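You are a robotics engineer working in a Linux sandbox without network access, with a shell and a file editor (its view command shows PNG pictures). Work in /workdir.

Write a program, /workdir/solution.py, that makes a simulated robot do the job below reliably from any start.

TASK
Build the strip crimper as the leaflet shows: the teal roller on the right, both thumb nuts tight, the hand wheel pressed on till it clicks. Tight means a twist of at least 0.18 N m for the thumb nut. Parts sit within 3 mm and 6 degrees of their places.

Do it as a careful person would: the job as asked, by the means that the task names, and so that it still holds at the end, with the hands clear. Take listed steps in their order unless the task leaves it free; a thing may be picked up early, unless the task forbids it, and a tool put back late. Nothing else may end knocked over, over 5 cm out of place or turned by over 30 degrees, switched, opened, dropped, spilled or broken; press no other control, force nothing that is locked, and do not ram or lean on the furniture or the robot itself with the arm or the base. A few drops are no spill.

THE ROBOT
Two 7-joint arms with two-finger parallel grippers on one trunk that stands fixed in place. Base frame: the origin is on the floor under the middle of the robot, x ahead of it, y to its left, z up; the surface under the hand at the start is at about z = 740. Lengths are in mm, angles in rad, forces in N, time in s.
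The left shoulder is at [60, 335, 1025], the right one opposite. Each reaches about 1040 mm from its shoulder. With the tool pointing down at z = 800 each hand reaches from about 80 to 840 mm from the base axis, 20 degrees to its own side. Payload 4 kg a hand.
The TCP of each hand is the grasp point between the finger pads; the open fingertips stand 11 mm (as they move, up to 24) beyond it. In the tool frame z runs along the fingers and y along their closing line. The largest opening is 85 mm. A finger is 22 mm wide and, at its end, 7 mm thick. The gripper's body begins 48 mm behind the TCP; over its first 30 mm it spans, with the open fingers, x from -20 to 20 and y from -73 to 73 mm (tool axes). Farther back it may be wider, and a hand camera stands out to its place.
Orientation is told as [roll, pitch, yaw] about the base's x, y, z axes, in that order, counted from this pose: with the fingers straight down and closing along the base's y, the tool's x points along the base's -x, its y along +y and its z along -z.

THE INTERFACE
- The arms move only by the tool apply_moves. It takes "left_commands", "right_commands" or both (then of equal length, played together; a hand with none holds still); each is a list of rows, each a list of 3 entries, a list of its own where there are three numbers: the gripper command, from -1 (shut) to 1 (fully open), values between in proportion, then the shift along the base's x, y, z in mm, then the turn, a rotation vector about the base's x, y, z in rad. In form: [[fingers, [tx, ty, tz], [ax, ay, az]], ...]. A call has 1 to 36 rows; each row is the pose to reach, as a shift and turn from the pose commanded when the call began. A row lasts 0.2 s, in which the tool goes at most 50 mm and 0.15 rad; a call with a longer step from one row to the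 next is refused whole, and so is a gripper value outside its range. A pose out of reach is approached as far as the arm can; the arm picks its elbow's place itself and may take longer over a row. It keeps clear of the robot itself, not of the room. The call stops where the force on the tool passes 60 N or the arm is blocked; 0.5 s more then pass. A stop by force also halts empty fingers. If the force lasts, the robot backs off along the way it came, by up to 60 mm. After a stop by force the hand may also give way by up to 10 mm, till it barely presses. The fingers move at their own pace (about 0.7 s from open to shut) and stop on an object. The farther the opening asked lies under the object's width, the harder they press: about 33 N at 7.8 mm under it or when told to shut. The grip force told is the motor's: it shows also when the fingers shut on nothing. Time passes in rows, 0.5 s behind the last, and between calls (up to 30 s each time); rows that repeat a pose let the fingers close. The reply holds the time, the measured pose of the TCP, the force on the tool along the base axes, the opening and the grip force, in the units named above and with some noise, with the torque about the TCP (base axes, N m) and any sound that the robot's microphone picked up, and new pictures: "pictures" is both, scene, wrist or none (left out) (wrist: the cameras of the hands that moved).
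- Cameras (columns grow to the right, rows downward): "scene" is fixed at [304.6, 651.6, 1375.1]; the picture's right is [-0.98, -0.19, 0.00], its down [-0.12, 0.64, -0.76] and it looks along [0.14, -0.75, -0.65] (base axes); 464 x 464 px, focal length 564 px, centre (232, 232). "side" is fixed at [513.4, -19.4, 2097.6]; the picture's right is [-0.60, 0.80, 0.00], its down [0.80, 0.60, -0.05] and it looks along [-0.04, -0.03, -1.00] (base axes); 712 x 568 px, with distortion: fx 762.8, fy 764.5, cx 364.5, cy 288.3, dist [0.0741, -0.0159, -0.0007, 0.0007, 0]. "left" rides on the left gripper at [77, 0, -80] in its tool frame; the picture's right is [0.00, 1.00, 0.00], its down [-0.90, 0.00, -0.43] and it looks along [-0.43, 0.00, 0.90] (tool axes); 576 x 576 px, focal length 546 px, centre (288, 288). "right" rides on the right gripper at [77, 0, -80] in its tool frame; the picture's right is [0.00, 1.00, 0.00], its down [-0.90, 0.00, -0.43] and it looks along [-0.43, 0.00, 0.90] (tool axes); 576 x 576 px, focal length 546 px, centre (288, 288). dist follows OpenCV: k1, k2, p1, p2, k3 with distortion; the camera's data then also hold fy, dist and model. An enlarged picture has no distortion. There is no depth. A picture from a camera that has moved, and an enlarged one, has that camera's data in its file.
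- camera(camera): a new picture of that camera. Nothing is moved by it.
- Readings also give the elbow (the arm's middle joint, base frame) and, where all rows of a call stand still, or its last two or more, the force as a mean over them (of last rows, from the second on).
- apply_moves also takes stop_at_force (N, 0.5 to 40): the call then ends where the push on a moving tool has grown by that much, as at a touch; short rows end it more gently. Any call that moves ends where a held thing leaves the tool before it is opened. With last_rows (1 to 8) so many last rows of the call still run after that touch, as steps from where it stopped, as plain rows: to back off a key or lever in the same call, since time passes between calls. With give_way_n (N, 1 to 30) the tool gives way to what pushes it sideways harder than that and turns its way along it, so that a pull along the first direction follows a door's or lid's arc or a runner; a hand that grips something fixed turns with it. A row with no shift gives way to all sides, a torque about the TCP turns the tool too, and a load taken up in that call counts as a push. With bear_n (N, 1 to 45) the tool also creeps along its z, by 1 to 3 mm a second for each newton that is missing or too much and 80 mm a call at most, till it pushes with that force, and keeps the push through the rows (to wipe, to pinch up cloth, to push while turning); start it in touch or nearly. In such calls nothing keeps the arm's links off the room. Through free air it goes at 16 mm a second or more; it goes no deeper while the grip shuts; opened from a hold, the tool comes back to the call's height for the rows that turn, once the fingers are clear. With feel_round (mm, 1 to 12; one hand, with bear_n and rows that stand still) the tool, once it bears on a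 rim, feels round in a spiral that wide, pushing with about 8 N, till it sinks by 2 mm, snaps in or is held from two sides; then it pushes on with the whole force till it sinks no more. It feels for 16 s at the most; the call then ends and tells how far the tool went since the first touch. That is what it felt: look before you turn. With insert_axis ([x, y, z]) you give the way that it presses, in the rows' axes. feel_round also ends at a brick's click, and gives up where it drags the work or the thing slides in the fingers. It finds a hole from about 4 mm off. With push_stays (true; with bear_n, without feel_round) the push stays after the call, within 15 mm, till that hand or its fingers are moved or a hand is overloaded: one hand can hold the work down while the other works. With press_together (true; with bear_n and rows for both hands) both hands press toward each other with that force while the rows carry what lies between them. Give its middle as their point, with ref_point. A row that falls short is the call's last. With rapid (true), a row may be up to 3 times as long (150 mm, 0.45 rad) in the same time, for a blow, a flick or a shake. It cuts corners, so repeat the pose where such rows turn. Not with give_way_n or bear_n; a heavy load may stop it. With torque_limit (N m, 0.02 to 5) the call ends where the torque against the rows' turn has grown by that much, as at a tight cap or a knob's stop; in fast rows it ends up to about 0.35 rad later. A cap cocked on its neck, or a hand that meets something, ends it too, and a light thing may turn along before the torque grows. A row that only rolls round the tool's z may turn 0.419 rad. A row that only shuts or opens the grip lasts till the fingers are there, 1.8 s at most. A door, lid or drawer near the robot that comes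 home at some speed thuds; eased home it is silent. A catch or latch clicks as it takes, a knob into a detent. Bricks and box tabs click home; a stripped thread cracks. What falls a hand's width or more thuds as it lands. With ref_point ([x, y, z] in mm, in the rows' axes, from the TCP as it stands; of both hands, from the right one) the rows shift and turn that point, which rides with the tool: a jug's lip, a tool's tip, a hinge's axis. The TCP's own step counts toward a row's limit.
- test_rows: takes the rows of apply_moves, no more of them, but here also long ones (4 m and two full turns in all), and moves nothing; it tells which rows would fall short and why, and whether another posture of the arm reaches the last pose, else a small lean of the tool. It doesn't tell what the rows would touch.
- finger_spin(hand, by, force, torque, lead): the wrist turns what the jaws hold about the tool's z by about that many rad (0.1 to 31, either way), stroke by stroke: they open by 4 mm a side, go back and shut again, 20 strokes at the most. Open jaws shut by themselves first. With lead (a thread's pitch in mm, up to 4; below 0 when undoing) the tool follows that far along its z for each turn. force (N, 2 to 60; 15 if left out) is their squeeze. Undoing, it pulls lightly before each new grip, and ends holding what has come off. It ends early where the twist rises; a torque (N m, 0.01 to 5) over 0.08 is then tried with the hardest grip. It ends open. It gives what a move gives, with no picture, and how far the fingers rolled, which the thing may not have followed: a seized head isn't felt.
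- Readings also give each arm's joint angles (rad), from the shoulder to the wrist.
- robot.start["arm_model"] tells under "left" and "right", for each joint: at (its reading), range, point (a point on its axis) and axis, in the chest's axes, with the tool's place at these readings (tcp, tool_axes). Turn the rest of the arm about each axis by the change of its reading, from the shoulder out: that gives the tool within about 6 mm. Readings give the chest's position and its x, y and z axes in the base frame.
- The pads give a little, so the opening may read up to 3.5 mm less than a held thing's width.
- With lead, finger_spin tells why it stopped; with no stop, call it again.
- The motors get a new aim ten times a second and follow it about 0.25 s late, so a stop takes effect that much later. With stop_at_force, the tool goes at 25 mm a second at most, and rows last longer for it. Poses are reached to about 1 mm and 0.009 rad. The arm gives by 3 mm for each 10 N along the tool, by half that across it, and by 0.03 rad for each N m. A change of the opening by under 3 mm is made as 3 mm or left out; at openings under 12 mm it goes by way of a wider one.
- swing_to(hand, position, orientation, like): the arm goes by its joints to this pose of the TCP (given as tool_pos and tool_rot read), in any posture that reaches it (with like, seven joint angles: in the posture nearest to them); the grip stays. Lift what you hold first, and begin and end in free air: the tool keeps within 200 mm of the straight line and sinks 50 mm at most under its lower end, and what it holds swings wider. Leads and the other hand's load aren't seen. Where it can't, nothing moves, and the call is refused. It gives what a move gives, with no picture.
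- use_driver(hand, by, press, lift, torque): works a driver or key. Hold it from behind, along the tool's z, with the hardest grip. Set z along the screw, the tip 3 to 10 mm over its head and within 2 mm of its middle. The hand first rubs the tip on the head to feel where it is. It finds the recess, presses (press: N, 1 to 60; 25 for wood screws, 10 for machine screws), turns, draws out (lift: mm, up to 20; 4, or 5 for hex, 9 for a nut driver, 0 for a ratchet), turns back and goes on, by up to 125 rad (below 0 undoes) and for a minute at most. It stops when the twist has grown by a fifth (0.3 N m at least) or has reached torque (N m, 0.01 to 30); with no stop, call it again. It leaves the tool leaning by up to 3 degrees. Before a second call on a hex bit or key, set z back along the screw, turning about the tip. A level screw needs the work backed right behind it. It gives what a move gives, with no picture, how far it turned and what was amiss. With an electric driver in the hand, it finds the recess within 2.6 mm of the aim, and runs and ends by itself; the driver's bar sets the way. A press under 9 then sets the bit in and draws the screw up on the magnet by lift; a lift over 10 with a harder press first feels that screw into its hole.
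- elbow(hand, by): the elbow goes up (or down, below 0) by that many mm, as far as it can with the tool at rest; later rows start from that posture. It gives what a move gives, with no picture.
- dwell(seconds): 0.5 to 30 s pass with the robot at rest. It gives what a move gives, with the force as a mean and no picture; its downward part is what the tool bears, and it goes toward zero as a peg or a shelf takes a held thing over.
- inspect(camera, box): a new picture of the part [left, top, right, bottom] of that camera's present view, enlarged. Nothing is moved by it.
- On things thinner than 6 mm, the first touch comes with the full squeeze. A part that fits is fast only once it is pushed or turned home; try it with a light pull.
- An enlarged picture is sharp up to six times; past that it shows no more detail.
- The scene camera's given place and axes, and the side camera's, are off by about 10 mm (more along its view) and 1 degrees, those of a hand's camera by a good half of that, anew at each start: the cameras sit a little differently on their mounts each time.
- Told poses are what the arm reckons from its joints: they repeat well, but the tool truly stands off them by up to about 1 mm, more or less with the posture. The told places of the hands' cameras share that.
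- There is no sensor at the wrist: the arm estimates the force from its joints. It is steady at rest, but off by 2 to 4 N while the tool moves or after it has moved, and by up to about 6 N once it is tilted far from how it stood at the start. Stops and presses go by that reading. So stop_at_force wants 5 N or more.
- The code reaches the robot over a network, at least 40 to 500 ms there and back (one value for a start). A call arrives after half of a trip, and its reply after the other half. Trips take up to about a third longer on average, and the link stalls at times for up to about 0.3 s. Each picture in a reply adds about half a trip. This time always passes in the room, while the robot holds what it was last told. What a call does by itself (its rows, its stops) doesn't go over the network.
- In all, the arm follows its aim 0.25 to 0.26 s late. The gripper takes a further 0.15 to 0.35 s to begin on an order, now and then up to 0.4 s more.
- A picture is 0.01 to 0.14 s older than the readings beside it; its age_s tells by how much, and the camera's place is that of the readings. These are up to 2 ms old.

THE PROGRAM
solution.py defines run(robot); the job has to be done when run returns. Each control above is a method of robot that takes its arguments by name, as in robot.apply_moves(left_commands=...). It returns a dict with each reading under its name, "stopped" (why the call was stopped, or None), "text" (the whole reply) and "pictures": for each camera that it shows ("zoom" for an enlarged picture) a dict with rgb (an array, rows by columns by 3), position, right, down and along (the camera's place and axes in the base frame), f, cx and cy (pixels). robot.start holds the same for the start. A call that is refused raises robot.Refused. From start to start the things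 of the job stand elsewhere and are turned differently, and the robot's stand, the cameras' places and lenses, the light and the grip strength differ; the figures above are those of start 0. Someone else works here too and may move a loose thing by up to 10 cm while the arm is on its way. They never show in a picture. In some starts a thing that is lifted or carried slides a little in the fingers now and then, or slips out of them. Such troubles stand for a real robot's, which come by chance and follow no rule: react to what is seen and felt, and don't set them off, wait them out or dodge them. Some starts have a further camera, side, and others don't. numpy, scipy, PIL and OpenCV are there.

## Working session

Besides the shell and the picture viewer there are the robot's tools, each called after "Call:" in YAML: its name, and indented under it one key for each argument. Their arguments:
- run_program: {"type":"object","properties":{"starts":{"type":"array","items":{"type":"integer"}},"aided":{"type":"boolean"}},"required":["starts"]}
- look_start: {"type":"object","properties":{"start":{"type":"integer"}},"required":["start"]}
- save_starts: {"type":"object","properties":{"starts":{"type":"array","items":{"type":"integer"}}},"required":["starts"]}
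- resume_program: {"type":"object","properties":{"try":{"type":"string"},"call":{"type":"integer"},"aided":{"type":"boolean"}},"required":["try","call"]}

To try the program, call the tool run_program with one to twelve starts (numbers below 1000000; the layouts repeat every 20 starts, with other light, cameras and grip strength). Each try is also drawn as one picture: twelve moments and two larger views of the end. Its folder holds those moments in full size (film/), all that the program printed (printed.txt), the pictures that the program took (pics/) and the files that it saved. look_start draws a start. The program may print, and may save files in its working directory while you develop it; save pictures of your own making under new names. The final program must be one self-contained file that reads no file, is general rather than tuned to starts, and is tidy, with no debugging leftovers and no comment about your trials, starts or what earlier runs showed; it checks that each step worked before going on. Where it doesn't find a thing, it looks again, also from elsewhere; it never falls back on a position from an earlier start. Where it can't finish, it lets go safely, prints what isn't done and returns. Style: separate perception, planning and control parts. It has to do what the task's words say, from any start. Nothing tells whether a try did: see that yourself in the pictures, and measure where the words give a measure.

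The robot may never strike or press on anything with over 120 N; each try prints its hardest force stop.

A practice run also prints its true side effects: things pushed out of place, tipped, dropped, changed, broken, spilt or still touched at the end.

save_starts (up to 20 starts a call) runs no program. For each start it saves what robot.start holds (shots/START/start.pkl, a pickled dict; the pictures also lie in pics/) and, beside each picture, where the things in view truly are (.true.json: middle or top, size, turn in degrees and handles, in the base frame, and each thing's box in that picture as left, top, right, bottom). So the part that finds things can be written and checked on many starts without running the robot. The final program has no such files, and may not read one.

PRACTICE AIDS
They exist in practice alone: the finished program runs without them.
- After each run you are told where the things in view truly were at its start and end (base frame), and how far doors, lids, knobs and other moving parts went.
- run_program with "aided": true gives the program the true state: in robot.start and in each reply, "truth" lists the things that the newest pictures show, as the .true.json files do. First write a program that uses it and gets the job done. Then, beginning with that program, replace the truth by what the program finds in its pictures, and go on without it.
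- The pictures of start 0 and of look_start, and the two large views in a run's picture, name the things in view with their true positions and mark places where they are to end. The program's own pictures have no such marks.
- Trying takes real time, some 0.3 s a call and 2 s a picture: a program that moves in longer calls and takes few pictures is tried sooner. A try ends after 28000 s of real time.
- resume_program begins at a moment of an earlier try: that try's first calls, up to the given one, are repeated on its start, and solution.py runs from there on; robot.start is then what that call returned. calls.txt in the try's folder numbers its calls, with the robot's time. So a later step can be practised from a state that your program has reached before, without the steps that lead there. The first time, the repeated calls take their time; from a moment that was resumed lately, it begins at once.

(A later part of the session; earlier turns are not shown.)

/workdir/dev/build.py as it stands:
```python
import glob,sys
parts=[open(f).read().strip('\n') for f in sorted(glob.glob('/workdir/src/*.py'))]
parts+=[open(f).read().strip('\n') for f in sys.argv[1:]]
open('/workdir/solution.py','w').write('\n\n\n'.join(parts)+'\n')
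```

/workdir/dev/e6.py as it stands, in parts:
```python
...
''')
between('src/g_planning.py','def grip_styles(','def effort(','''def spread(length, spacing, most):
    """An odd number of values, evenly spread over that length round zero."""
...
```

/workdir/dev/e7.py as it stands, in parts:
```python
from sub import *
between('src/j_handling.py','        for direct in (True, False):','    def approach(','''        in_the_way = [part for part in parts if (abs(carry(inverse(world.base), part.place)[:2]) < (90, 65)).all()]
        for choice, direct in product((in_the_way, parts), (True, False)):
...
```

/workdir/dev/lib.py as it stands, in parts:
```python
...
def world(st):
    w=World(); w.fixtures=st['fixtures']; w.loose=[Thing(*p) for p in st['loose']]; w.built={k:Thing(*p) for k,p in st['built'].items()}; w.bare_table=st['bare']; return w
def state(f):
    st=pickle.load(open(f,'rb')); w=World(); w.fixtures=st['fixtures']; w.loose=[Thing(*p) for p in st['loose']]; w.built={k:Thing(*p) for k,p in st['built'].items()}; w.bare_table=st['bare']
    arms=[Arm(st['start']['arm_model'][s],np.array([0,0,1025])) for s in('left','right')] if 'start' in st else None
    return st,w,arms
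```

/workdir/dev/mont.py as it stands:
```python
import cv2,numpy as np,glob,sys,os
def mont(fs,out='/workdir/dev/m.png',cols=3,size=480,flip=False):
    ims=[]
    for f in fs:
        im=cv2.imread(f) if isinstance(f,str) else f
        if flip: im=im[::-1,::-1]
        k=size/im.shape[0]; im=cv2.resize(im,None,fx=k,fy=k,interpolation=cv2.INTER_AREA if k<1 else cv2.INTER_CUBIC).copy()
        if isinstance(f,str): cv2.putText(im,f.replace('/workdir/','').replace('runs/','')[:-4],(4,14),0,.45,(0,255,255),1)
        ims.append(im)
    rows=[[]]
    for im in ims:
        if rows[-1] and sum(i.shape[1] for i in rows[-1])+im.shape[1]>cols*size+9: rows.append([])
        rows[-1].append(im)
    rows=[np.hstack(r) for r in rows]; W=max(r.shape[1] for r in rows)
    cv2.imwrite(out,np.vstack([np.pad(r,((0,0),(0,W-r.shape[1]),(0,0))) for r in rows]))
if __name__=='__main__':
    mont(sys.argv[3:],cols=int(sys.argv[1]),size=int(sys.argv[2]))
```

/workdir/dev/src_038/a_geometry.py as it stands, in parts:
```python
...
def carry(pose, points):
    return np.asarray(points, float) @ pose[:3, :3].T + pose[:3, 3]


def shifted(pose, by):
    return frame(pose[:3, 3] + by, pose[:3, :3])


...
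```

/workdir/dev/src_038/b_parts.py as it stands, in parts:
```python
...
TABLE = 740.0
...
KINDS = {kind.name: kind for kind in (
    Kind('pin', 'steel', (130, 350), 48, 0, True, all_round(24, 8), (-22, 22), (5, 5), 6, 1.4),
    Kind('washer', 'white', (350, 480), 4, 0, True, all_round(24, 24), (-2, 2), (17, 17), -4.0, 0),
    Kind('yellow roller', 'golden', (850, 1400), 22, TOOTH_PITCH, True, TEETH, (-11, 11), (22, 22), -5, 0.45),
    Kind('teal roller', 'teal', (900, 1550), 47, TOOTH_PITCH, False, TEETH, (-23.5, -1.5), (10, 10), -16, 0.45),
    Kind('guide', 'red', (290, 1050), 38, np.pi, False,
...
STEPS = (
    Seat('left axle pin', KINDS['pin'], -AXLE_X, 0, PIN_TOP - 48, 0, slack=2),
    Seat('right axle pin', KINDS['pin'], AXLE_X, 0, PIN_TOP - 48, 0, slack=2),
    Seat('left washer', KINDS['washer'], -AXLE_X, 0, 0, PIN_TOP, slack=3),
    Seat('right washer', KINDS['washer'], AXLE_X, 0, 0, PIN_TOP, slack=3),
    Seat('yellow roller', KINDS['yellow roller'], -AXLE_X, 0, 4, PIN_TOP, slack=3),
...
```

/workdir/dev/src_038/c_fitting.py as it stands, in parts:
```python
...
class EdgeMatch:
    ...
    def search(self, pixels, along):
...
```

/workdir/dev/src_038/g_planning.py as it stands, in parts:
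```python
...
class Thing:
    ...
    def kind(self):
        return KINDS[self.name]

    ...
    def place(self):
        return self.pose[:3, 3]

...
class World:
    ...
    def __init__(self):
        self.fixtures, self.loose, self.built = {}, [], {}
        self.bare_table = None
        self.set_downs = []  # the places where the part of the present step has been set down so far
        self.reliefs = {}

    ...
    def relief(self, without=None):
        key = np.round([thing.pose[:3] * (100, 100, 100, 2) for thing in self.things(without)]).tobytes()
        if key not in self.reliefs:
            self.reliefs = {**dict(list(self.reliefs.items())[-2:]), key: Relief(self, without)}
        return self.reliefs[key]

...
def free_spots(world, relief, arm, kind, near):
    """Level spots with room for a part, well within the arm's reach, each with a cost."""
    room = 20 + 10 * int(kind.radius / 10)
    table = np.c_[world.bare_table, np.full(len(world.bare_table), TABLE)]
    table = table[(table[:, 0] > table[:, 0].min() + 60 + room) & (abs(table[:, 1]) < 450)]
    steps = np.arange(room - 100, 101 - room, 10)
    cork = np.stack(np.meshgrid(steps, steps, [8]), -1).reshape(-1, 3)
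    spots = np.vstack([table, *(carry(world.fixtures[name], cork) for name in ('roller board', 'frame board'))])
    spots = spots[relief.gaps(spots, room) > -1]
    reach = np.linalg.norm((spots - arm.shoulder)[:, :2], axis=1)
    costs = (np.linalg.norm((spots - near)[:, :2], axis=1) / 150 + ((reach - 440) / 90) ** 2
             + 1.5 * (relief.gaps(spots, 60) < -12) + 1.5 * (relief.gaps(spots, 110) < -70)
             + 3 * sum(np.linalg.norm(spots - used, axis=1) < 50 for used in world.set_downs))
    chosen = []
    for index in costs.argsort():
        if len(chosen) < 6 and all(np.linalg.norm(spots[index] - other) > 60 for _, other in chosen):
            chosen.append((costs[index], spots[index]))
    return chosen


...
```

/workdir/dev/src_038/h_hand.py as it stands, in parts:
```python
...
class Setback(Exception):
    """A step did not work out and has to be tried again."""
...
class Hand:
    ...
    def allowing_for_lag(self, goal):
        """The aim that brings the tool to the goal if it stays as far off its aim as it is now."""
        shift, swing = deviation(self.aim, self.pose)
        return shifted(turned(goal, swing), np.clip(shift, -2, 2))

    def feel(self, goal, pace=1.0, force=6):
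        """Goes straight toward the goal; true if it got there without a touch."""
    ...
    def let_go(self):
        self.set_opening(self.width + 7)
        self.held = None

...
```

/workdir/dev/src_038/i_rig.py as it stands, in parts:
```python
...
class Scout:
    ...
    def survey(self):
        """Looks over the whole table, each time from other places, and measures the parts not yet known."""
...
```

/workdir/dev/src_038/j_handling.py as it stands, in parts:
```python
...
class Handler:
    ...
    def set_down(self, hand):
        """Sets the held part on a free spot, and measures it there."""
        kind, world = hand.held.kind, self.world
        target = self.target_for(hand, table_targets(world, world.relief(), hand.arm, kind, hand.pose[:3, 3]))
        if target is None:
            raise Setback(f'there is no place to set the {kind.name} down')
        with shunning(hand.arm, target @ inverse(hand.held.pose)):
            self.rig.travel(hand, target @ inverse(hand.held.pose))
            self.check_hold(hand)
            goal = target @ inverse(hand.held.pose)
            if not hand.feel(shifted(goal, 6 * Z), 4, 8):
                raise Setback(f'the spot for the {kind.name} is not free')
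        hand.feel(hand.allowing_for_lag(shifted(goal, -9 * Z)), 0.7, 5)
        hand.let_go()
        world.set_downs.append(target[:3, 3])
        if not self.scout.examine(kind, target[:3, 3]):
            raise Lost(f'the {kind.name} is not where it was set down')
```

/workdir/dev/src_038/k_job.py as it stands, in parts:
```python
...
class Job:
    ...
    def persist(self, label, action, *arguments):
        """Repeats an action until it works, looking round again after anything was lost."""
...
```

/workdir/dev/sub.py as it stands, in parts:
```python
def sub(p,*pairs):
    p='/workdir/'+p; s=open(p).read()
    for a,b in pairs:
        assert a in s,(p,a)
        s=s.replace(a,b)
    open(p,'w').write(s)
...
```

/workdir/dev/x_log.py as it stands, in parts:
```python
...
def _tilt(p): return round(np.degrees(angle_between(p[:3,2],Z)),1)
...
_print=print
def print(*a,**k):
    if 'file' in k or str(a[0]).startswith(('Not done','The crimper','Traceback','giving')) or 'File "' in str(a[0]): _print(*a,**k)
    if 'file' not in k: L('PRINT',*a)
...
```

View /workdir/dev/m.png

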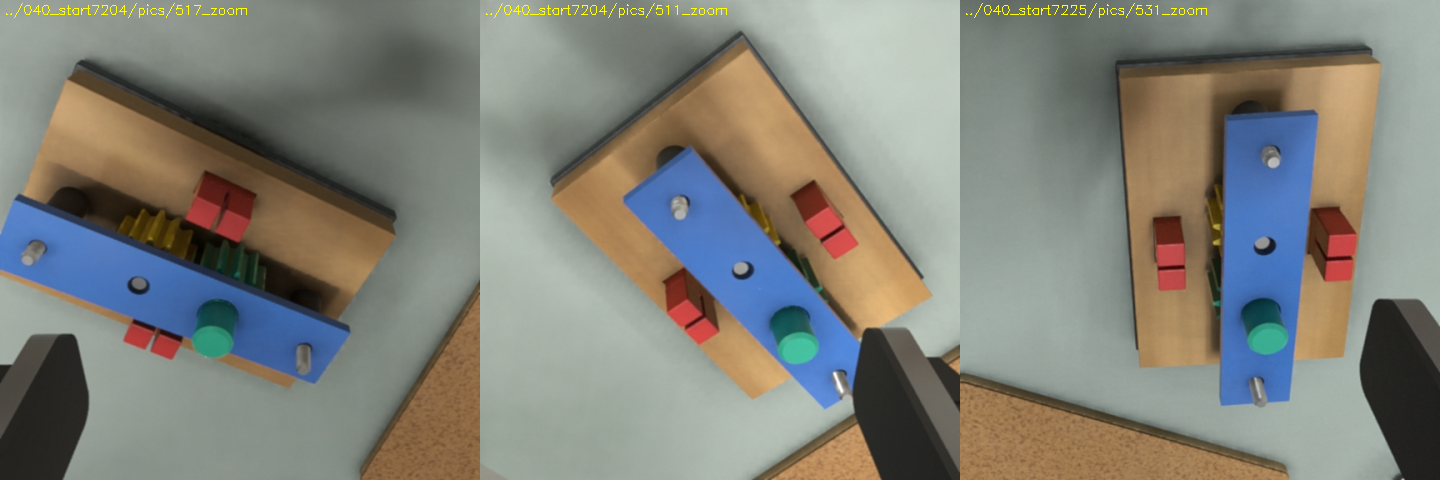

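```bash
cd /workdir/dev; cat > ed.py <<'E'
from sub import *
sub('src/j_handling.py',("""        hand.feel(hand.allowing_for_lag(shifted(goal, -9 * Z)), 0.7, 5)
        hand.let_go()
        world.set_downs.append(target[:3, 3])
""","""        world.set_downs.append(target[:3, 3])
        if hand.feel(hand.allowing_for_lag(shifted(goal, -9 * Z)), 0.7, 5):
            raise Setback(f'nothing bears the {kind.name} at the spot chosen for it')
        hand.let_go()
"""))
sub('src/g_planning.py',("""    table = np.c_[world.bare_table, np.full(len(world.bare_table), TABLE)]
    table = table[(table[:, 0] > table[:, 0].min() + 60 + room) & (abs(table[:, 1]) < 450)]
""","""    boards = [world.fixtures[name] for name in ('roller board', 'frame board')]
    table = np.c_[world.bare_table, np.full(len(world.bare_table), TABLE)]
    front = max(table[:, 0].min() + 60, min(board[0, 3] for board in boards) - 110)
    table = table[(table[:, 0] > front + room) & (abs(table[:, 1]) < 450)]
"""),("""*(carry(world.fixtures[name], cork) for name in ('roller board', 'frame board'))])""","""*(carry(board, cork) for board in boards)])"""),
("""# the places where the part of the present step has been set down so far""","""# the spots tried so far for setting down the part of the present step"""))
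E
python ed.py; cd ..; diff -r dev/src_038 src; awk 'length>120' src/*.py
cat > dev/x_edge.py <<'E'
_free=free_spots
def free_spots(world, relief, arm, kind, near):
    spots=_free(world,relief,arm,kind,near)
    if _S.get('edge'):
        spots=[(-4+ (30 if world.set_downs else -20), np.array([world.bare_table[:,0].min()-45, arm.outward*150, TABLE]))]+spots
    return spots
def _build(job):
    job.scout.survey(); job.stale=False
    seat=STEPS[8]
    job.persist('fetch',job.handler.fetch,seat)
    _S['edge']=True
    job.persist('set down',lambda: job.handler.set_down(job.rig.holder))
    _print('loose',[(p.name,p.place.round().tolist()) for p in job.world.loose if p.name=='spacer'],job.world.set_downs)
Job.build=_build
E
python dev/build.py dev/x_log.py dev/x_edge.py
cd dev; cat > t63.py <<'E'
from lib import *
for f in ('../runs/037_start5053','../runs/033_start5053','../runs/037_start67','../runs/024_start47','../runs/024_start45'):
    fs=sorted(glob.glob(f+'/state_*.pkl'),key=lambda f:int(f.split('_')[-1][:-4]))
    st,w,arms=state(fs[-1])
    if 'roller board' not in w.fixtures: print(f,list(w.fixtures)); continue
    print(f,w.bare_table[:,0].min(),[w.fixtures[n][:2,3].round() for n in('roller board','frame board')])
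    for a in arms: print('  ',[(round(float(c),1),*s.round().astype(int).tolist()) for c,s in free_spots(w,w.relief(),a,KINDS['guide'],np.array([330,150*a.outward,800]))])
E
python t63.py
```

```text
diff -r dev/src_038/g_planning.py src/g_planning.py
35c35
<         self.set_downs = []  # the places where the part of the present step has been set down so far
---
>         self.set_downs = []  # the spots tried so far for setting down the part of the present step
275a276
>     boards = [world.fixtures[name] for name in ('roller board', 'frame board')]
277c278,279
<     table = table[(table[:, 0] > table[:, 0].min() + 60 + room) & (abs(table[:, 1]) < 450)]
---
>     front = max(table[:, 0].min() + 60, min(board[0, 3] for board in boards) - 110)
>     table = table[(table[:, 0] > front + room) & (abs(table[:, 1]) < 450)]
280c282
<     spots = np.vstack([table, *(carry(world.fixtures[name], cork) for name in ('roller board', 'frame board'))])
---
>     spots = np.vstack([table, *(carry(board, cork) for board in boards)])
diff -r dev/src_038/j_handling.py src/j_handling.py
111,112d110
<         hand.feel(hand.allowing_for_lag(shifted(goal, -9 * Z)), 0.7, 5)
<         hand.let_go()
113a112,114
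>         if hand.feel(hand.allowing_for_lag(shifted(goal, -9 * Z)), 0.7, 5):
>             raise Setback(f'nothing bears the {kind.name} at the spot chosen for it')
>         hand.let_go()
../runs/037_start5053 100.0 [array([ 501., -328.]), array([ 501., -328.])]
   [(1.7, 530, 280, 740), (2.2, 480, 440, 740), (2.2, 550, 340, 740), (2.5, 540, 420, 740), (2.9, 460, 280, 740), (3.0, 590, 290, 740)]
   [(2.3, 440, -170, 740), (2.8, 500, -180, 740), (3.4, 590, -180, 740), (4.3, 600, -120, 740), (5.7, 660, -280, 740), (5.8, 610, -60, 740)]
../runs/033_start5053 100.0 [array([502., 174.]), array([ 501., -329.])]
   [(0.8, 440, 127, 749), (2.2, 550, 320, 740), (2.2, 480, 440, 740), (2.5, 550, 390, 740), (2.5, 482, 185, 748), (3.7, 610, 330, 740)]
   [(3.8, 440, -170, 740), (4.3, 500, -180, 740), (4.7, 440, 117, 749), (4.9, 590, -180, 740), (5.8, 600, -120, 740), (6.9, 590, -40, 740)]
../runs/037_start67 360.0 [array([551., 230.]), array([ 554., -279.])]
   [(1.1, 492, 180, 747), (1.3, 491, 250, 747), (1.9, 541, 290, 747), (1.9, 490, 380, 740), (2.3, 500, 440, 740), (2.5, 550, 390, 740)]
   [(1.2, 494, -219, 747), (2.1, 490, -420, 740), (2.8, 550, -430, 740), (3.2, 534, -269, 747), (4.2, 490, -130, 740), (4.2, 610, -420, 740)]
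../runs/024_start47 360.0 [array([551., 230.]), array([ 552., -280.])]
   [(1.1, 492, 180, 748), (1.2, 491, 240, 748), (1.8, 531, 290, 748), (1.9, 490, 380, 740), (2.3, 500, 440, 740), (2.5, 550, 390, 740)]
   [(1.2, 492, -220, 749), (2.2, 490, -430, 740), (2.9, 550, -440, 740), (3.2, 532, -270, 749), (4.2, 490, -130, 740), (4.4, 610, -430, 740)]
../runs/024_start45 210.0 [array([385., 141.]), array([ 400., -379.])]
   [(0.7, 379, 90, 748), (1.2, 365, 149, 748), (1.4, 480, 290, 740), (1.7, 490, 350, 740), (1.8, 540, 230, 740), (1.9, 540, 300, 740)]
   [(1.8, 330, 76, 748), (2.5, 320, -10, 740), (2.5, 490, -10, 740), (3.2, 335, 137, 748), (3.4, 370, -319, 748), (3.7, 520, -80, 740)]
```

Call:
run_program:
  starts: [67]

```text
start 67: the program ran to its end; ended at 350 s after 222 calls; force stops 0; side effects: crimper spacer1 on the floor; picture: runs/041_start67/film.png
truly, at the start (base frame, mm): crimper base middle [568.0, -17.0, 775.0], turned -65.0 degrees; axle pin middle [620.0, 290.0, 772.0], turned -90.0 degrees; thick washer middle [620.0, 196.0, 758.0], turned -90.0 degrees; spacer middle [398.0, 99.0, 753.0], turned 34.0 degrees; slotted strip guide middle [480.0, 280.0, 767.0], turned -90.0 degrees; axle pin middle [620.0, 245.0, 772.0], turned -90.0 degrees; thick washer middle [620.0, 158.0, 758.0], turned -90.0 degrees; spacer middle [545.0, -265.0, 761.0], turned -90.0 degrees; slotted strip guide middle [406.0, 148.0, 759.0], turned -168.0 degrees; short fluted roller middle [673.0, 221.0, 756.0], turned -51.0 degrees; necked fluted roller middle [559.0, 193.0, 771.0], turned -143.0 degrees; top plate middle [615.0, -280.0, 762.0], turned -90.0 degrees; thumb nut middle [392.0, -239.0, 746.0], turned -159.0 degrees; thumb nut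 middle [432.0, -321.0, 750.0], turned 0.0 degrees; hand wheel middle [505.0, -338.0, 759.0], turned -90.0 degrees; board of rollers middle [550.0, 230.0, 751.0], turned -90.0 degrees
truly, at the end (base frame, mm): crimper base middle [568.0, -17.0, 775.0], turned -65.0 degrees; axle pin middle [620.0, 290.0, 772.0], turned -90.0 degrees; thick washer middle [620.0, 196.0, 758.0], turned -90.0 degrees; spacer middle [398.0, 99.0, 753.0], turned 34.0 degrees; slotted strip guide middle [480.0, 280.0, 767.0], turned -90.0 degrees; axle pin middle [620.0, 245.0, 772.0], turned -90.0 degrees; thick washer middle [620.0, 158.0, 758.0], turned -90.0 degrees; spacer middle [304.0, -145.0, 8.0], turned -122.0 degrees; slotted strip guide middle [406.0, 148.0, 759.0], turned -168.0 degrees; short fluted roller middle [673.0, 221.0, 756.0], turned -51.0 degrees; necked fluted roller middle [559.0, 193.0, 771.0], turned -143.0 degrees; top plate middle [615.0, -280.0, 762.0], turned -90.0 degrees; thumb nut middle [392.0, -239.0, 746.0], turned -159.0 degrees; thumb nut middle [432.0, -321.0, 750.0], turned 0.0 degrees; hand wheel middle [505.0, -338.0, 759.0], turned -90.0 degrees; board of rollers middle [550.0, 230.0, 751.0], turned -90.0 degrees
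n.py", line 2465, in run
    if not globals().get('RESUME'): return _run(Spy(robot))
                                           ~~~~^^^^^^^^^^^^
  File "solution.py", line 2372, in run
    job.build()
    ~~~~~~~~~^^
  File "solution.py", line 2493, in _build
    job.persist('set down',lambda: job.handler.set_down(job.rig.holder))
    ~~~~~~~~~~~^^^^^^^^^^^^^^^^^^^^^^^^^^^^^^^^^^^^^^^^^^^^^^^^^^^^^^^^^
  File "solution.py", line 2331, in persist
    return action(*arguments)
  File "solution.py", line 2493, in <lambda>
    job.persist('set down',lambda: job.handler.set_down(job.rig.holder))
                                   ~~~~~~~~~~~~~~~~~~~~^^^^^^^^^^^^^^^^
  File "solution.py", line 2433, in g
    r=f(*a,**k)
  File "solution.py", line 2129, in set_down
    kind, world = hand.held.kind, self.world
                  ^^^^^^^^^
AttributeError: 'NoneType' object has no attribute 'held'
```

```bash
cd /workdir/runs/041_start67; tail -22 log.txt | cut -c1-330; ls pics | grep png | tail -22 | tr '\n' ' '
```

```text
[222 350s] SET_DOWN
[222 350s] PRINT n.py", line 2465, in run
    if not globals().get('RESUME'): return _run(Spy(robot))
                                           ~~~~^^^^^^^^^^^^
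  File "solution.py", line 2372, in run
    job.build()
    ~~~~~~~~~^^
  File "solution.py", line 2493, in _build
    job.persist('set down',lambda: job.handler.set_down(job.rig.holder))
    ~~~~~~~~~~~^^^^^^^^^^^^^^^^^^^^^^^^^^^^^^^^^^^^^^^^^^^^^^^^^^^^^^^^^
  File "solution.py", line 2331, in persist
    return action(*arguments)
  File "solution.py", line 2493, in <lambda>
    job.persist('set down',lambda: job.handler.set_down(job.rig.holder))
                                   ~~~~~~~~~~~~~~~~~~~~^^^^^^^^^^^^^^^^
  File "solution.py", line 2433, in g
    r=f(*a,**k)
  File "solution.py", line 2129, in set_down
    kind, world = hand.held.kind, self.world
                  ^^^^^^^^^
AttributeError: 'NoneType' object has no attribute 'held'

192_zoom.png 195_zoom.png 197_zoom.png 199_zoom.png 204_zoom.png 206_zoom.png 208_zoom.png 210_zoom.png 212_zoom.png 214_zoom.png 218_zoom.png 220_zoom.png 223_zoom.png 225_zoom.png 227_zoom.png 230_zoom.png 236_zoom.png 239_zoom.png 243_zoom.png 246_zoom.png 254_zoom.png 256_zoom.png 
```

```bash
cd /workdir/runs/041_start67; grep -n "pick" log.txt | head -3; sed -n '/pick/,$p' log.txt | head -30 | cut -c1-420; tail -22 calls.txt; python ../../dev/mont.py 4 300 pics/243_zoom.png pics/246_zoom.png pics/254_zoom.png pics/256_zoom.png
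```

```text
52:[196 296s] pick right spacer [ 548. -265.  762.] cost 2.7 open 29 yaw,tilt (-2.88, array([ 0., -0.,  0.]))
[196 296s] pick right spacer [ 548. -265.  762.] cost 2.7 open 29 yaw,tilt (-2.88, array([ 0., -0.,  0.]))
[202 310s] d018 confirm spacer 0.72 [-0.4 -0.3  0.   0.  -0.1  0.1] 
[204 314s] d019 confirm spacer 0.68 [-0.1 -0.1  0.1  0.   0.  -0.1] 
[206 319s] take True 15.9 16
[208 322s] d020 held spacer 0.68 [-0.6  0.  22. ] d [-0.1  0.   0.   0.   0.1 -0. ]  
[208 322s] SET_DOWN
[208 322s] target (array([ 315., -150.,  754.]), np.float64(0.0))
[211 326s] d021 held spacer 0.75 [-0.6  0.  22.1] d [-0.   0.   0.  -0.   0.1  0. ]  
[213 336s]     apply_moves {'stop_at_force': 5} | stopped in row 20 (right hand): the force on the tool changed by as mu | [] F [-2.2, 0.4, -0.4] T [0.0, -0.28, 0.08] P [314.3, -149.1, 768.5] w 15.9
[214 338s]     apply_moves {} |  | ['heard: thud, thud'] F [-2.3, 0.4, -0.4] T [0.0, -0.29, 0.08] P [314.4, -149.0, 768.5] w 23.5
[220 346s] d022 part spacer 0.10 [ 306.8 -129.8  763.8] tilt 5.9 
[220 346s] PRINT set down: the spacer is not where it was set down
[222 350s] SET_DOWN
[222 350s] PRINT n.py", line 2465, in run
    if not globals().get('RESUME'): return _run(Spy(robot))
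                                           ~~~~^^^^^^^^^^^^
  File "solution.py", line 2372, in run
    job.build()
    ~~~~~~~~~^^
  File "solution.py", line 2493, in _build
    job.persist('set down',lambda: job.handler.set_down(job.rig.holder))
    ~~~~~~~~~~~^^^^^^^^^^^^^^^^^^^^^^^^^^^^^^^^^^^^^^^^^^^^^^^^^^^^^^^^^
  File "solution.py", line 2331, in persist
    return action(*arguments)
  File "solution.py", line 2493, in <lambda>
    job.persist('set down',lambda: job.handler.set_down(job.rig.holder))
                                   ~~~~~~~~~~~~~~~~~~~~^^^^^^^^^^^^^^^^
  File "solution.py", line 2433, in g
    r=f(*a,**k)
  File "solution.py", line 2129, in set_down
201 310.5 s apply_moves
202 310.5 s inspect
203 313.8 s apply_moves
204 313.9 s inspect
205 317.3 s apply_moves
206 318.9 s apply_moves
207 321.9 s apply_moves
208 321.9 s inspect
209 325.3 s apply_moves
210 326.4 s apply_moves
211 326.5 s inspect
212 331.9 s apply_moves
213 336.5 s apply_moves
214 337.9 s apply_moves
215 340.3 s apply_moves
216 342.4 s apply_moves
217 344.0 s apply_moves
218 344.1 s inspect
219 345.9 s apply_moves
220 345.9 s inspect
221 348.4 s apply_moves
222 349.6 s apply_moves
```

View /workdir/dev/m.png

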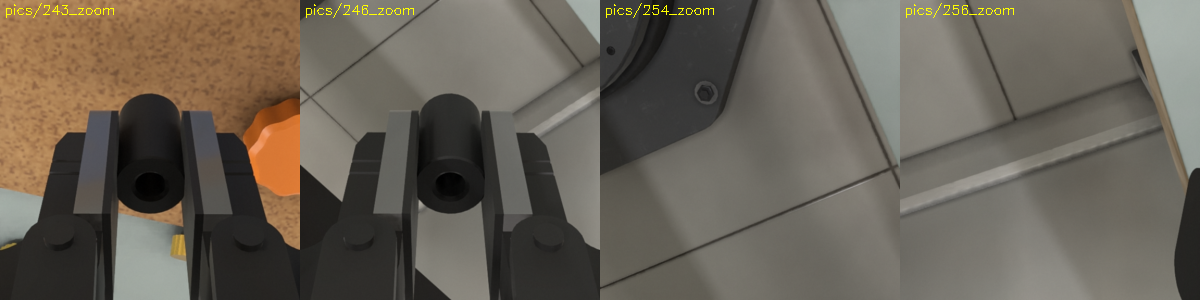

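```bash
cd /workdir/dev; cat > t64.py <<'E'
import glob,re,collections
rows=[]
for f in sorted(glob.glob('/workdir/runs/0[234]*/log.txt')):
    for l in open(f):
        if "{'stop_at_force': 5}" in l:
            m=re.search(r'row (\d+)',l); F=re.search(r"F (\[.*?\])",l)
            if m: rows.append((int(m.group(1)),eval(F.group(1)),f[14:-8]))
print(sorted(collections.Counter(r[0] for r in rows).items()))
for r in sorted(rows):
    if r[0]<11 or r[0]>16 or r[1][2]<3: print(r)
import numpy as np
print(np.percentile([r[1][2] for r in rows],[0,5,25,50,75,95,100]))
E
python t64.py
```

```text
[(7, 1), (10, 2), (11, 10), (12, 33), (13, 34), (14, 21), (15, 10), (16, 3), (17, 1), (20, 1)]
(7, [1.4, 1.2, 0.6], '026_start39')
(10, [1.4, -0.8, -0.7], '026_start48')
(10, [1.6, -0.2, 3.5], '027_start55')
(11, [-0.9, -0.8, 0.0], '022_start22')
(11, [-0.7, -0.6, 1.4], '022_start22')
(11, [-0.7, 0.7, 0.6], '022_start22')
(11, [-0.6, -1.6, 0.5], '022_start22')
(11, [0.2, -1.8, 1.6], '027_start55')
(11, [0.5, -2.8, 1.3], '033_start5091')
(11, [0.7, -0.5, -0.2], '023_start26')
(11, [1.4, 1.5, 2.9], '023_start28')
(11, [1.5, 0.0, 1.9], '033_start5080')
(11, [2.8, 1.0, 0.6], '027_start56')
(12, [-2.4, 0.2, 2.2], '022_start22')
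(12, [-2.2, -1.5, 2.5], '022_start22')
(12, [-1.8, -2.4, 0.2], '024_start42')
(12, [-1.8, -1.2, 2.8], '022_start22')
(12, [-1.7, -1.9, 1.3], '027_start55')
(12, [-1.7, 0.0, 0.9], '022_start22')
(12, [-1.6, -0.1, 0.5], '022_start22')
(12, [-1.3, -1.3, 0.1], '022_start22')
(12, [-1.3, 0.2, -0.3], '022_start22')
(12, [-1.3, 0.6, 1.4], '022_start22')
(12, [-1.2, -3.0, 0.2], '022_start22')
(12, [-1.1, -2.7, 0.7], '027_start50')
(12, [-1.0, -1.2, 1.7], '022_start22')
(12, [-1.0, 0.7, 0.1], '022_start22')
(12, [-1.0, 0.8, 2.3], '022_start22')
(12, [-0.9, -1.9, 1.5], '022_start22')
(12, [-0.8, 1.3, 0.5], '022_start22')
(12, [-0.7, -0.3, -0.5], '023_start26')
(12, [-0.6, -1.0, 0.1], '022_start22')
(12, [-0.6, 0.0, 1.7], '022_start22')
(12, [-0.6, 0.6, 2.2], '022_start22')
(12, [-0.5, 0.2, 0.3], '022_start22')
(12, [-0.3, -1.7, 0.3], '022_start22')
(12, [-0.2, -1.4, -0.3], '022_start22')
(12, [-0.1, -1.5, 0.5], '022_start22')
(12, [0.0, -1.0, -0.1], '022_start22')
(12, [0.4, -1.4, 1.8], '022_start22')
(12, [0.9, -1.4, 1.6], '027_start55')
(12, [1.4, -2.5, 1.1], '024_start45')
(12, [1.5, 1.8, 2.4], '026_start40')
(12, [1.7, -0.2, 1.1], '023_start35')
(12, [2.5, 1.2, 1.9], '026_start39')
(13, [-3.1, 3.9, 1.3], '026_start49')
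(13, [-2.3, -0.3, 0.7], '023_start23')
(13, [-2.3, 1.8, 1.8], '027_start55')
(13, [-1.8, -2.1, 0.0], '022_start22')
(13, [-1.8, -0.9, -1.2], '023_start26')
(13, [-1.8, 0.1, 0.1], '022_start22')
(13, [-1.5, -1.2, 0.8], '022_start22')
(13, [-1.3, 0.0, 1.5], '022_start22')
(13, [-1.3, 1.4, 1.8], '037_start63')
(13, [-1.2, -2.9, 0.2], '022_start22')
(13, [-1.1, -2.8, 1.0], '022_start22')
(13, [-1.1, -0.6, 0.9], '022_start22')
(13, [-1.1, -0.1, 2.8], '026_start39')
(13, [-1.0, -0.4, 0.4], '022_start22')
(13, [-0.9, 0.6, 1.6], '027_start54')
(13, [-0.8, -0.5, 1.3], '022_start22')
(13, [-0.8, 1.9, 1.6], '027_start55')
(13, [-0.7, 0.4, 0.9], '022_start22')
(13, [-0.6, -1.0, 0.2], '022_start22')
(13, [-0.5, -2.2, -0.6], '023_start26')
(13, [-0.5, 0.9, 1.4], '033_start5099')
(13, [-0.3, -1.2, 1.6], '022_start22')
(13, [-0.3, -0.5, 0.8], '022_start22')
(13, [0.1, -1.3, 0.3], '023_start26')
(13, [0.2, -2.0, 0.8], '022_start22')
(13, [0.2, -1.5, 1.4], '024_start37')
(13, [0.6, -0.8, 0.3], '037_start65')
(13, [0.7, 0.3, 1.5], '026_start39')
(13, [0.8, 1.9, 2.6], '024_start40')
(13, [0.9, -0.1, -1.0], '033_start5000')
(13, [1.9, -0.5, 0.7], '024_start47')
(13, [3.4, -1.4, 0.6], '033_start5017')
(14, [-2.0, 1.0, -0.1], '027_start57')
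(14, [-1.1, -0.4, 2.2], '023_start28')
(14, [-0.9, -1.6, 0.7], '022_start22')
(14, [-0.7, -0.7, 0.0], '022_start22')
(14, [-0.5, -1.4, 0.8], '027_start51')
(14, [-0.3, -3.6, 0.8], '033_start5000')
(14, [-0.2, 1.1, 1.5], '026_start38')
(14, [0.1, -1.2, 1.1], '024_start47')
(14, [0.3, -2.4, 0.7], '026_start48')
(14, [0.3, -1.6, -1.8], '026_start39')
(14, [0.3, 0.8, 0.1], '037_start67')
(14, [0.7, 1.1, -0.6], '023_start23')
(14, [0.9, -2.4, 1.5], '027_start55')
(14, [1.2, 0.5, 2.6], '026_start39')
(14, [1.3, 1.3, 1.3], '026_start39')
(14, [1.6, -1.4, 0.8], '023_start26')
(14, [1.6, -0.5, -1.7], '033_start5040')
(14, [1.6, 0.4, 0.3], '037_start5000')
(14, [2.2, 1.3, 0.9], '026_start39')
(15, [-2.0, -0.4, -0.1], '023_start23')
(15, [-1.4, 1.7, -0.2], '026_start49')
(15, [-1.0, -0.6, 0.5], '023_start33')
(15, [-0.7, -0.3, 1.5], '027_start51')
(15, [1.0, -1.2, 1.2], '023_start28')
(15, [1.4, 1.8, 1.8], '026_start39')
(15, [1.8, 1.3, 0.7], '026_start39')
(15, [2.1, 0.0, 1.6], '026_start39')
(15, [2.7, -0.6, 0.8], '033_start5077')
(15, [2.9, 0.6, 2.6], '023_start35')
(16, [-0.7, -2.1, 2.3], '022_start22')
(16, [-0.1, 0.0, -1.2], '026_start42')
(16, [1.0, 0.3, -1.1], '023_start21')
(17, [-1.0, -0.8, 0.0], '026_start48')
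(20, [-2.2, 0.4, -0.4], '041_start67')
[-1.8   -0.775  0.2    0.8    1.6    2.95   5.1  ]
```

```bash
cd /workdir/dev; cat > ed.py <<'E'
from sub import *
sub('src/j_handling.py',("shifted(goal, -9 * Z)), 0.7, 5):","shifted(goal, -11 * Z)), 0.7, 8):"))
E
python ed.py; cd ..
cat > dev/x_edge.py <<'E'
_free=free_spots
def free_spots(world, relief, arm, kind, near):
    spots=_free(world,relief,arm,kind,near); n=len(world.set_downs)
    if _S.get('edge') and n<4:
        spots=[(-24, np.array([world.bare_table[:,0].min()-50, arm.outward*(60+80*n), TABLE]))]+spots
    return spots
def _build(job):
    job.scout.survey(); job.stale=False
    for seat in (STEPS[8],STEPS[6],STEPS[2],STEPS[0],STEPS[11]):
        job.persist('fetch',job.handler.fetch,seat)
        _S['edge']=seat in (STEPS[8],STEPS[6])
        job.persist('set down',lambda: job.rig.holder and job.handler.set_down(job.rig.holder))
        _S['edge']=False
        _print(seat.kind.name,[(p.place.round().tolist(),_tilt(p.pose)) for p in job.world.loose if p.kind is seat.kind],len(job.world.set_downs)); job.world.set_downs.clear()
Job.build=_build
E
python dev/build.py dev/x_log.py dev/x_edge.py
```

```text
(no output)
```

Call:
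run_program:
  starts: [67,65]

```text
start 67: the program ran to its end; ended at 542 s after 315 calls; force stops 0; side effects: none; picture: runs/042_start67/film.png
truly, at the start (base frame, mm): crimper base middle [568.0, -17.0, 775.0], turned -65.0 degrees; axle pin middle [620.0, 290.0, 772.0], turned -90.0 degrees; thick washer middle [620.0, 196.0, 758.0], turned -90.0 degrees; spacer middle [398.0, 99.0, 753.0], turned 34.0 degrees; slotted strip guide middle [480.0, 280.0, 767.0], turned -90.0 degrees; axle pin middle [620.0, 245.0, 772.0], turned -90.0 degrees; thick washer middle [620.0, 158.0, 758.0], turned -90.0 degrees; spacer middle [545.0, -265.0, 761.0], turned -90.0 degrees; slotted strip guide middle [406.0, 148.0, 759.0], turned -168.0 degrees; short fluted roller middle [673.0, 221.0, 756.0], turned -51.0 degrees; necked fluted roller middle [559.0, 193.0, 771.0], turned -143.0 degrees; top plate middle [615.0, -280.0, 762.0], turned -90.0 degrees; thumb nut middle [392.0, -239.0, 746.0], turned -159.0 degrees; thumb nut middle [432.0, -321.0, 750.0], turned 0.0 degrees; hand wheel middle [505.0, -338.0, 759.0], turned -90.0 degrees; board of rollers middle [550.0, 230.0, 751.0], turned -90.0 degrees
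truly, at the end (base frame, mm): crimper base middle [568.0, -17.0, 775.0], turned -65.0 degrees; axle pin middle [520.0, 379.0, 764.0], turned -83.0 degrees; thick washer middle [620.0, 196.0, 758.0], turned -90.0 degrees; spacer middle [398.0, 99.0, 753.0], turned 34.0 degrees; slotted strip guide middle [480.0, 280.0, 767.0], turned -90.0 degrees; axle pin middle [620.0, 245.0, 772.0], turned -90.0 degrees; thick washer middle [481.0, 170.0, 750.0], turned -42.0 degrees; spacer middle [501.0, -196.0, 761.0], turned -81.0 degrees; slotted strip guide middle [491.0, -218.0, 767.0], turned 106.0 degrees; short fluted roller middle [673.0, 221.0, 756.0], turned -51.0 degrees; necked fluted roller middle [559.0, 193.0, 771.0], turned -143.0 degrees; top plate middle [615.0, -280.0, 762.0], turned -90.0 degrees; thumb nut middle [481.0, 221.0, 754.0], turned -151.0 degrees; thumb nut middle [432.0, -321.0, 750.0], turned 0.0 degrees; hand wheel middle [505.0, -338.0, 759.0], turned -90.0 degrees; board of frame parts middle [550.0, -280.0, 750.0], turned -90.0 degrees
spacer [([399.0, 99.0, 754.0], np.float64(0.0))] 0
guide [([481.0, 280.0, 767.0], np.float64(0.0)), ([494.0, -219.0, 766.0], np.float64(0.0))] 3
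washer [([621.0, 197.0, 758.0], np.float64(0.0)), ([482.0, 170.0, 750.0], np.float64(0.0))] 1
pin [([621.0, 246.0, 772.0], np.float64(0.0)), ([520.0, 380.0, 764.0], np.float64(0.0))] 1
nut [([435.0, -321.0, 750.0], np.float64(39.4)), ([482.0, 221.0, 754.0], np.float64(0.0))] 1
Not done: left axle pin, right axle pin, left washer, right washer, yellow roller, teal roller, far strip guide, near strip guide, left spacer, right spacer, top plate, left thumb nut, right thumb nut, hand wheel

start 65: the program ran to its end; ended at 578 s after 324 calls; force stops 0; side effects: crimper guide1 is still touched; picture: runs/042_start65/film.png
truly, at the start (base frame, mm): crimper base middle [390.0, -125.0, 775.0], turned -64.0 degrees; axle pin middle [450.0, 205.0, 772.0], turned -86.0 degrees; thick washer middle [456.0, 111.0, 758.0], turned -86.0 degrees; spacer middle [294.0, -383.0, 761.0], turned 121.0 degrees; slotted strip guide middle [311.0, 185.0, 767.0], turned -86.0 degrees; axle pin middle [453.0, 160.0, 772.0], turned -86.0 degrees; thick washer middle [459.0, 73.0, 758.0], turned -86.0 degrees; spacer middle [393.0, -364.0, 761.0], turned -90.0 degrees; slotted strip guide middle [538.0, 97.0, 759.0], turned -83.0 degrees; short fluted roller middle [270.0, 246.0, 755.0], turned 9.0 degrees; necked fluted roller middle [370.0, 57.0, 771.0], turned 102.0 degrees; top plate middle [463.0, -379.0, 762.0], turned -90.0 degrees; thumb nut middle [254.0, -246.0, 746.0], turned -68.0 degrees; thumb nut middle [236.0, -296.0, 746.0], turned 106.0 degrees; hand wheel middle [354.0, -437.0, 759.0], turned -90.0 degrees; crimper leaflet middle [691.0, -124.0, 873.0], turned -98.0 degrees
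truly, at the end (base frame, mm): crimper base middle [390.0, -125.0, 775.0], turned -64.0 degrees; axle pin middle [450.0, 205.0, 772.0], turned -86.0 degrees; thick washer middle [457.0, 111.0, 758.0], turned -86.0 degrees; spacer middle [294.0, -383.0, 761.0], turned 121.0 degrees; slotted strip guide middle [311.0, 185.0, 767.0], turned -86.0 degrees; axle pin middle [491.0, 290.0, 764.0], turned -69.0 degrees; thick washer middle [530.0, 210.0, 742.0], turned -11.0 degrees; spacer middle [480.0, -248.0, 753.0], turned -79.0 degrees; slotted strip guide middle [158.0, -59.0, 759.0], turned 116.0 degrees; short fluted roller middle [270.0, 246.0, 755.0], turned 9.0 degrees; necked fluted roller middle [370.0, 57.0, 771.0], turned 102.0 degrees; top plate middle [463.0, -379.0, 762.0], turned -90.0 degrees; thumb nut middle [480.0, 2.0, 746.0], turned -32.0 degrees; thumb nut middle [236.0, -296.0, 746.0], turned 106.0 degrees; hand wheel middle [354.0, -437.0, 759.0], turned -90.0 degrees; board of frame parts middle [398.0, -379.0, 750.0], turned -90.0 degrees
spacer [([294.0, -385.0, 761.0], np.float64(0.0)), ([480.0, -250.0, 753.0], np.float64(0.0))] 1
guide [([311.0, 184.0, 767.0], np.float64(0.0)), ([159.0, -60.0, 761.0], np.float64(0.0))] 1
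washer [([457.0, 110.0, 759.0], np.float64(0.0)), ([530.0, 209.0, 742.0], np.float64(0.0))] 1
pin [([450.0, 204.0, 773.0], np.float64(0.0)), ([491.0, 289.0, 765.0], np.float64(0.0))] 1
nut [([237.0, -298.0, 747.0], np.float64(0.0)), ([480.0, 1.0, 747.0], np.float64(0.0))] 1
Not done: left axle pin, right axle pin, left washer, right washer, yellow roller, teal roller, far strip guide, near strip guide, left spacer, right spacer, top plate, left thumb nut, right thumb nut, hand wheel
```

```bash
cd /workdir/runs; for r in 042_start67 042_start65; do echo $r; sed -n '/pick/,$p' $r/log.txt | grep -v "confirm\|held " | head -34 | cut -c1-260; done
```

```text
042_start67
[196 295s] pick right spacer [ 548. -265.  761.] cost 2.7 open 29 yaw,tilt (-2.88, array([ 0., -0.,  0.]))
[206 317s] take True 15.9 16
[208 320s] SET_DOWN
[208 320s] target (array([310., -60., 754.]), np.float64(0.0))
[212 326s] pick right guide [407. 148. 759.] cost 0.4 open 37 yaw,tilt (-1.36, array([ 0., -0.,  0.]))
[220 343s] take True 24.1 24
[222 346s] SET_DOWN
[222 346s] target (array([310., -60., 759.]), np.float64(0.0))
[227 362s] PRINT set down: nothing bears the guide at the spot chosen for it
[229 366s] SET_DOWN
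[229 366s] target (array([ 310., -140.,  759.]), np.float64(0.0))
[233 380s] PRINT set down: nothing bears the guide at the spot chosen for it
[235 384s] SET_DOWN
[235 384s] target (array([ 494., -219.,  766.]), np.float64(0.0))
[239 394s]     apply_moves {'stop_at_force': 8} | stopped in row 6 (right hand): the force on the tool changed by as muc | [] F [-1.4, 1.7, -0.5] T [-0.1, -0.11, -0.1] P [492.8, -218.3, 798.9] w 24.1
[246 403s] d027 part guide 0.63 [ 493.6 -218.8  766.1] tilt 0.6 
[246 403s] pick left washer [621. 159. 758.] cost 3.0 open 37 yaw,tilt (1.83, array([ 0., -0.,  0.]))
[257 423s] take True 24.1 24
[259 426s] SET_DOWN
[259 426s] target (array([481., 170., 752.]), np.float64(0.0))
[263 437s]     apply_moves {'stop_at_force': 8} | stopped in row 17 (left hand): the force on the tool changed by as muc | [] F [-1.0, 2.2, 0.4] T [-0.27, -0.04, 0.06] P [481.2, 170.3, 771.7] w 24.1
[270 446s] d032 part washer 0.71 [482.  170.2 750.3] tilt 2.4 
[270 446s] pick left pin [621. 291. 772.] cost 0.0 open 21 yaw,tilt (3.14, array([ 0., -0.,  0.]))
[277 467s] take True 8.1 8
[279 470s] SET_DOWN
[279 470s] target (array([520., 380., 764.]), np.float64(0.0))
[283 482s]     apply_moves {'stop_at_force': 8} | stopped in row 17 (left hand): the force on the tool changed by as muc | [] F [0.0, 0.6, 1.3] T [-0.07, 0.05, -0.02] P [521.1, 380.2, 794.7] w 8.1
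[290 491s] d037 part pin 0.69 [520.3 379.6 763.5] tilt 0.4 
[290 491s] pick left nut [ 394. -239.  746.] cost 3.2 open 39 yaw,tilt (2.09, array([ 0., -0.,  0.]))
[299 510s] take True 25.5 26
[301 513s] SET_DOWN
[301 513s] target (array([481., 220., 754.]), np.float64(0.0))
[306 528s]     apply_moves {'stop_at_force': 8} | stopped in row 15 (left hand): the force on the tool changed by as muc | [] F [0.5, -0.2, 2.2] T [0.02, 0.09, 0.03] P [480.9, 220.4, 777.1] w 25.5
[313 537s] d042 part nut 0.75 [482.3 221.2 754.5] tilt 0.2 
042_start65
[203 331s] pick right spacer [ 394. -366.  763.] cost 5.0 open 29 yaw,tilt (-3.14, array([ 0., -0.,  0.]))
[213 355s] take True 15.9 16
[215 358s] SET_DOWN
[215 358s] target (array([ 480., -250.,  754.]), np.float64(0.0))
[220 371s]     apply_moves {'stop_at_force': 8} | stopped in row 14 (right hand): the force on the tool changed by as mu | [] F [-1.3, 1.2, -1.2] T [-0.14, -0.1, 0.14] P [480.7, -248.3, 776.2] w 15.9
[227 381s] d024 part spacer 0.84 [ 480.1 -250.3  753.2] tilt 0.2 
[227 381s] pick right guide [538.  96. 760.] cost 0.4 open 37 yaw,tilt (-3.03, array([ 0., -0.,  0.]))
[234 398s] take True 24.0 24
[236 401s] SET_DOWN
[236 401s] target (array([160., -60., 759.]), np.float64(0.0))
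[244 420s]     apply_moves {'stop_at_force': 8} | stopped in row 16 (right hand): the force on the tool changed by as mu | [] F [-0.4, 0.9, 2.9] T [-0.25, 0.17, 0.11] P [157.9, -59.2, 785.0] w 24.0
[252 432s] d029 part guide 0.66 [158.9 -60.4 760.8] tilt 1.2 
[252 432s] pick left washer [459.  72. 759.] cost 1.0 open 37 yaw,tilt (1.57, array([ 0., -0.,  0.]))
[263 454s] take True 24.0 24
[265 456s] SET_DOWN
[265 456s] target (array([530., 210., 744.]), np.float64(0.0))
[270 471s]     apply_moves {'stop_at_force': 8} | stopped in row 18 (left hand): the force on the tool changed by as muc | [] F [-0.9, -0.1, -1.0] T [0.17, 0.06, 0.07] P [530.1, 210.7, 764.1] w 24.0
[277 480s] d034 part washer 0.67 [530.1 208.9 742.1] tilt 2.9 
[277 480s] pick left pin [453. 159. 772.] cost 0.1 open 21 yaw,tilt (2.62, array([ 0., -0.,  0.]))
[284 502s] take True 8.0 8
[286 505s] SET_DOWN
[286 505s] target (array([490., 290., 764.]), np.float64(0.0))
[290 517s]     apply_moves {'stop_at_force': 8} | stopped in row 16 (left hand): the force on the tool changed by as muc | [] F [-1.3, -0.2, -1.6] T [0.17, -0.03, 0.0] P [491.5, 290.1, 795.3] w 8.0
[298 528s] d039 part pin 0.81 [491.  288.7 764.7] tilt 0.2 
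[298 528s] pick left nut [ 256. -247.  747.] cost 3.5 open 39 yaw,tilt (1.83, array([ 0., -0.,  0.]))
[307 545s] take True 25.6 26
[309 548s] SET_DOWN
[309 548s] target (array([480.,   0., 746.]), np.float64(0.0))
[314 562s]     apply_moves {'stop_at_force': 8} | stopped in row 15 (left hand): the force on the tool changed by as muc | [] F [-1.3, 0.8, -1.4] T [0.09, -0.04, 0.14] P [480.3, 1.4, 769.5] w 25.6
[321 572s] d044 part nut 0.81 [480.4   0.5 746.9] tilt 0.7 
[324 578s] PRINT Not done: left axle pin, right axle pin, left washer, right washer, yellow roller, teal roller, far strip guide, near strip guide, left spacer, right spacer, top plate, left thumb nut, right thumb nut, hand wheel
```

```bash
cd /workdir; python dev/build.py; cp -r src dev/src_043; diff solution.py runs/038_start100/solution.py; python -m py_compile solution.py && echo ok; grep -c "" solution.py; grep -n "pickle\|open(\|imwrite\|truth" solution.py
```

```text
1254c1254
<         self.set_downs = []  # the spots tried so far for setting down the part of the present step
---
>         self.set_downs = []  # the places where the part of the present step has been set down so far
1495d1494
<     boards = [world.fixtures[name] for name in ('roller board', 'frame board')]
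1497,1498c1496
<     front = max(table[:, 0].min() + 60, min(board[0, 3] for board in boards) - 110)
<     table = table[(table[:, 0] > front + room) & (abs(table[:, 1]) < 450)]
---
>     table = table[(table[:, 0] > table[:, 0].min() + 60 + room) & (abs(table[:, 1]) < 450)]
1501c1499
<     spots = np.vstack([table, *(carry(board, cork) for board in boards)])
---
>     spots = np.vstack([table, *(carry(world.fixtures[name], cork) for name in ('roller board', 'frame board'))])
2139,2141c2137
<         world.set_downs.append(target[:3, 3])
<         if hand.feel(hand.allowing_for_lag(shifted(goal, -11 * Z)), 0.7, 8):
<             raise Setback(f'nothing bears the {kind.name} at the spot chosen for it')
---
>         hand.feel(hand.allowing_for_lag(shifted(goal, -9 * Z)), 0.7, 5)
2142a2139
>         world.set_downs.append(target[:3, 3])
ok
2375
```

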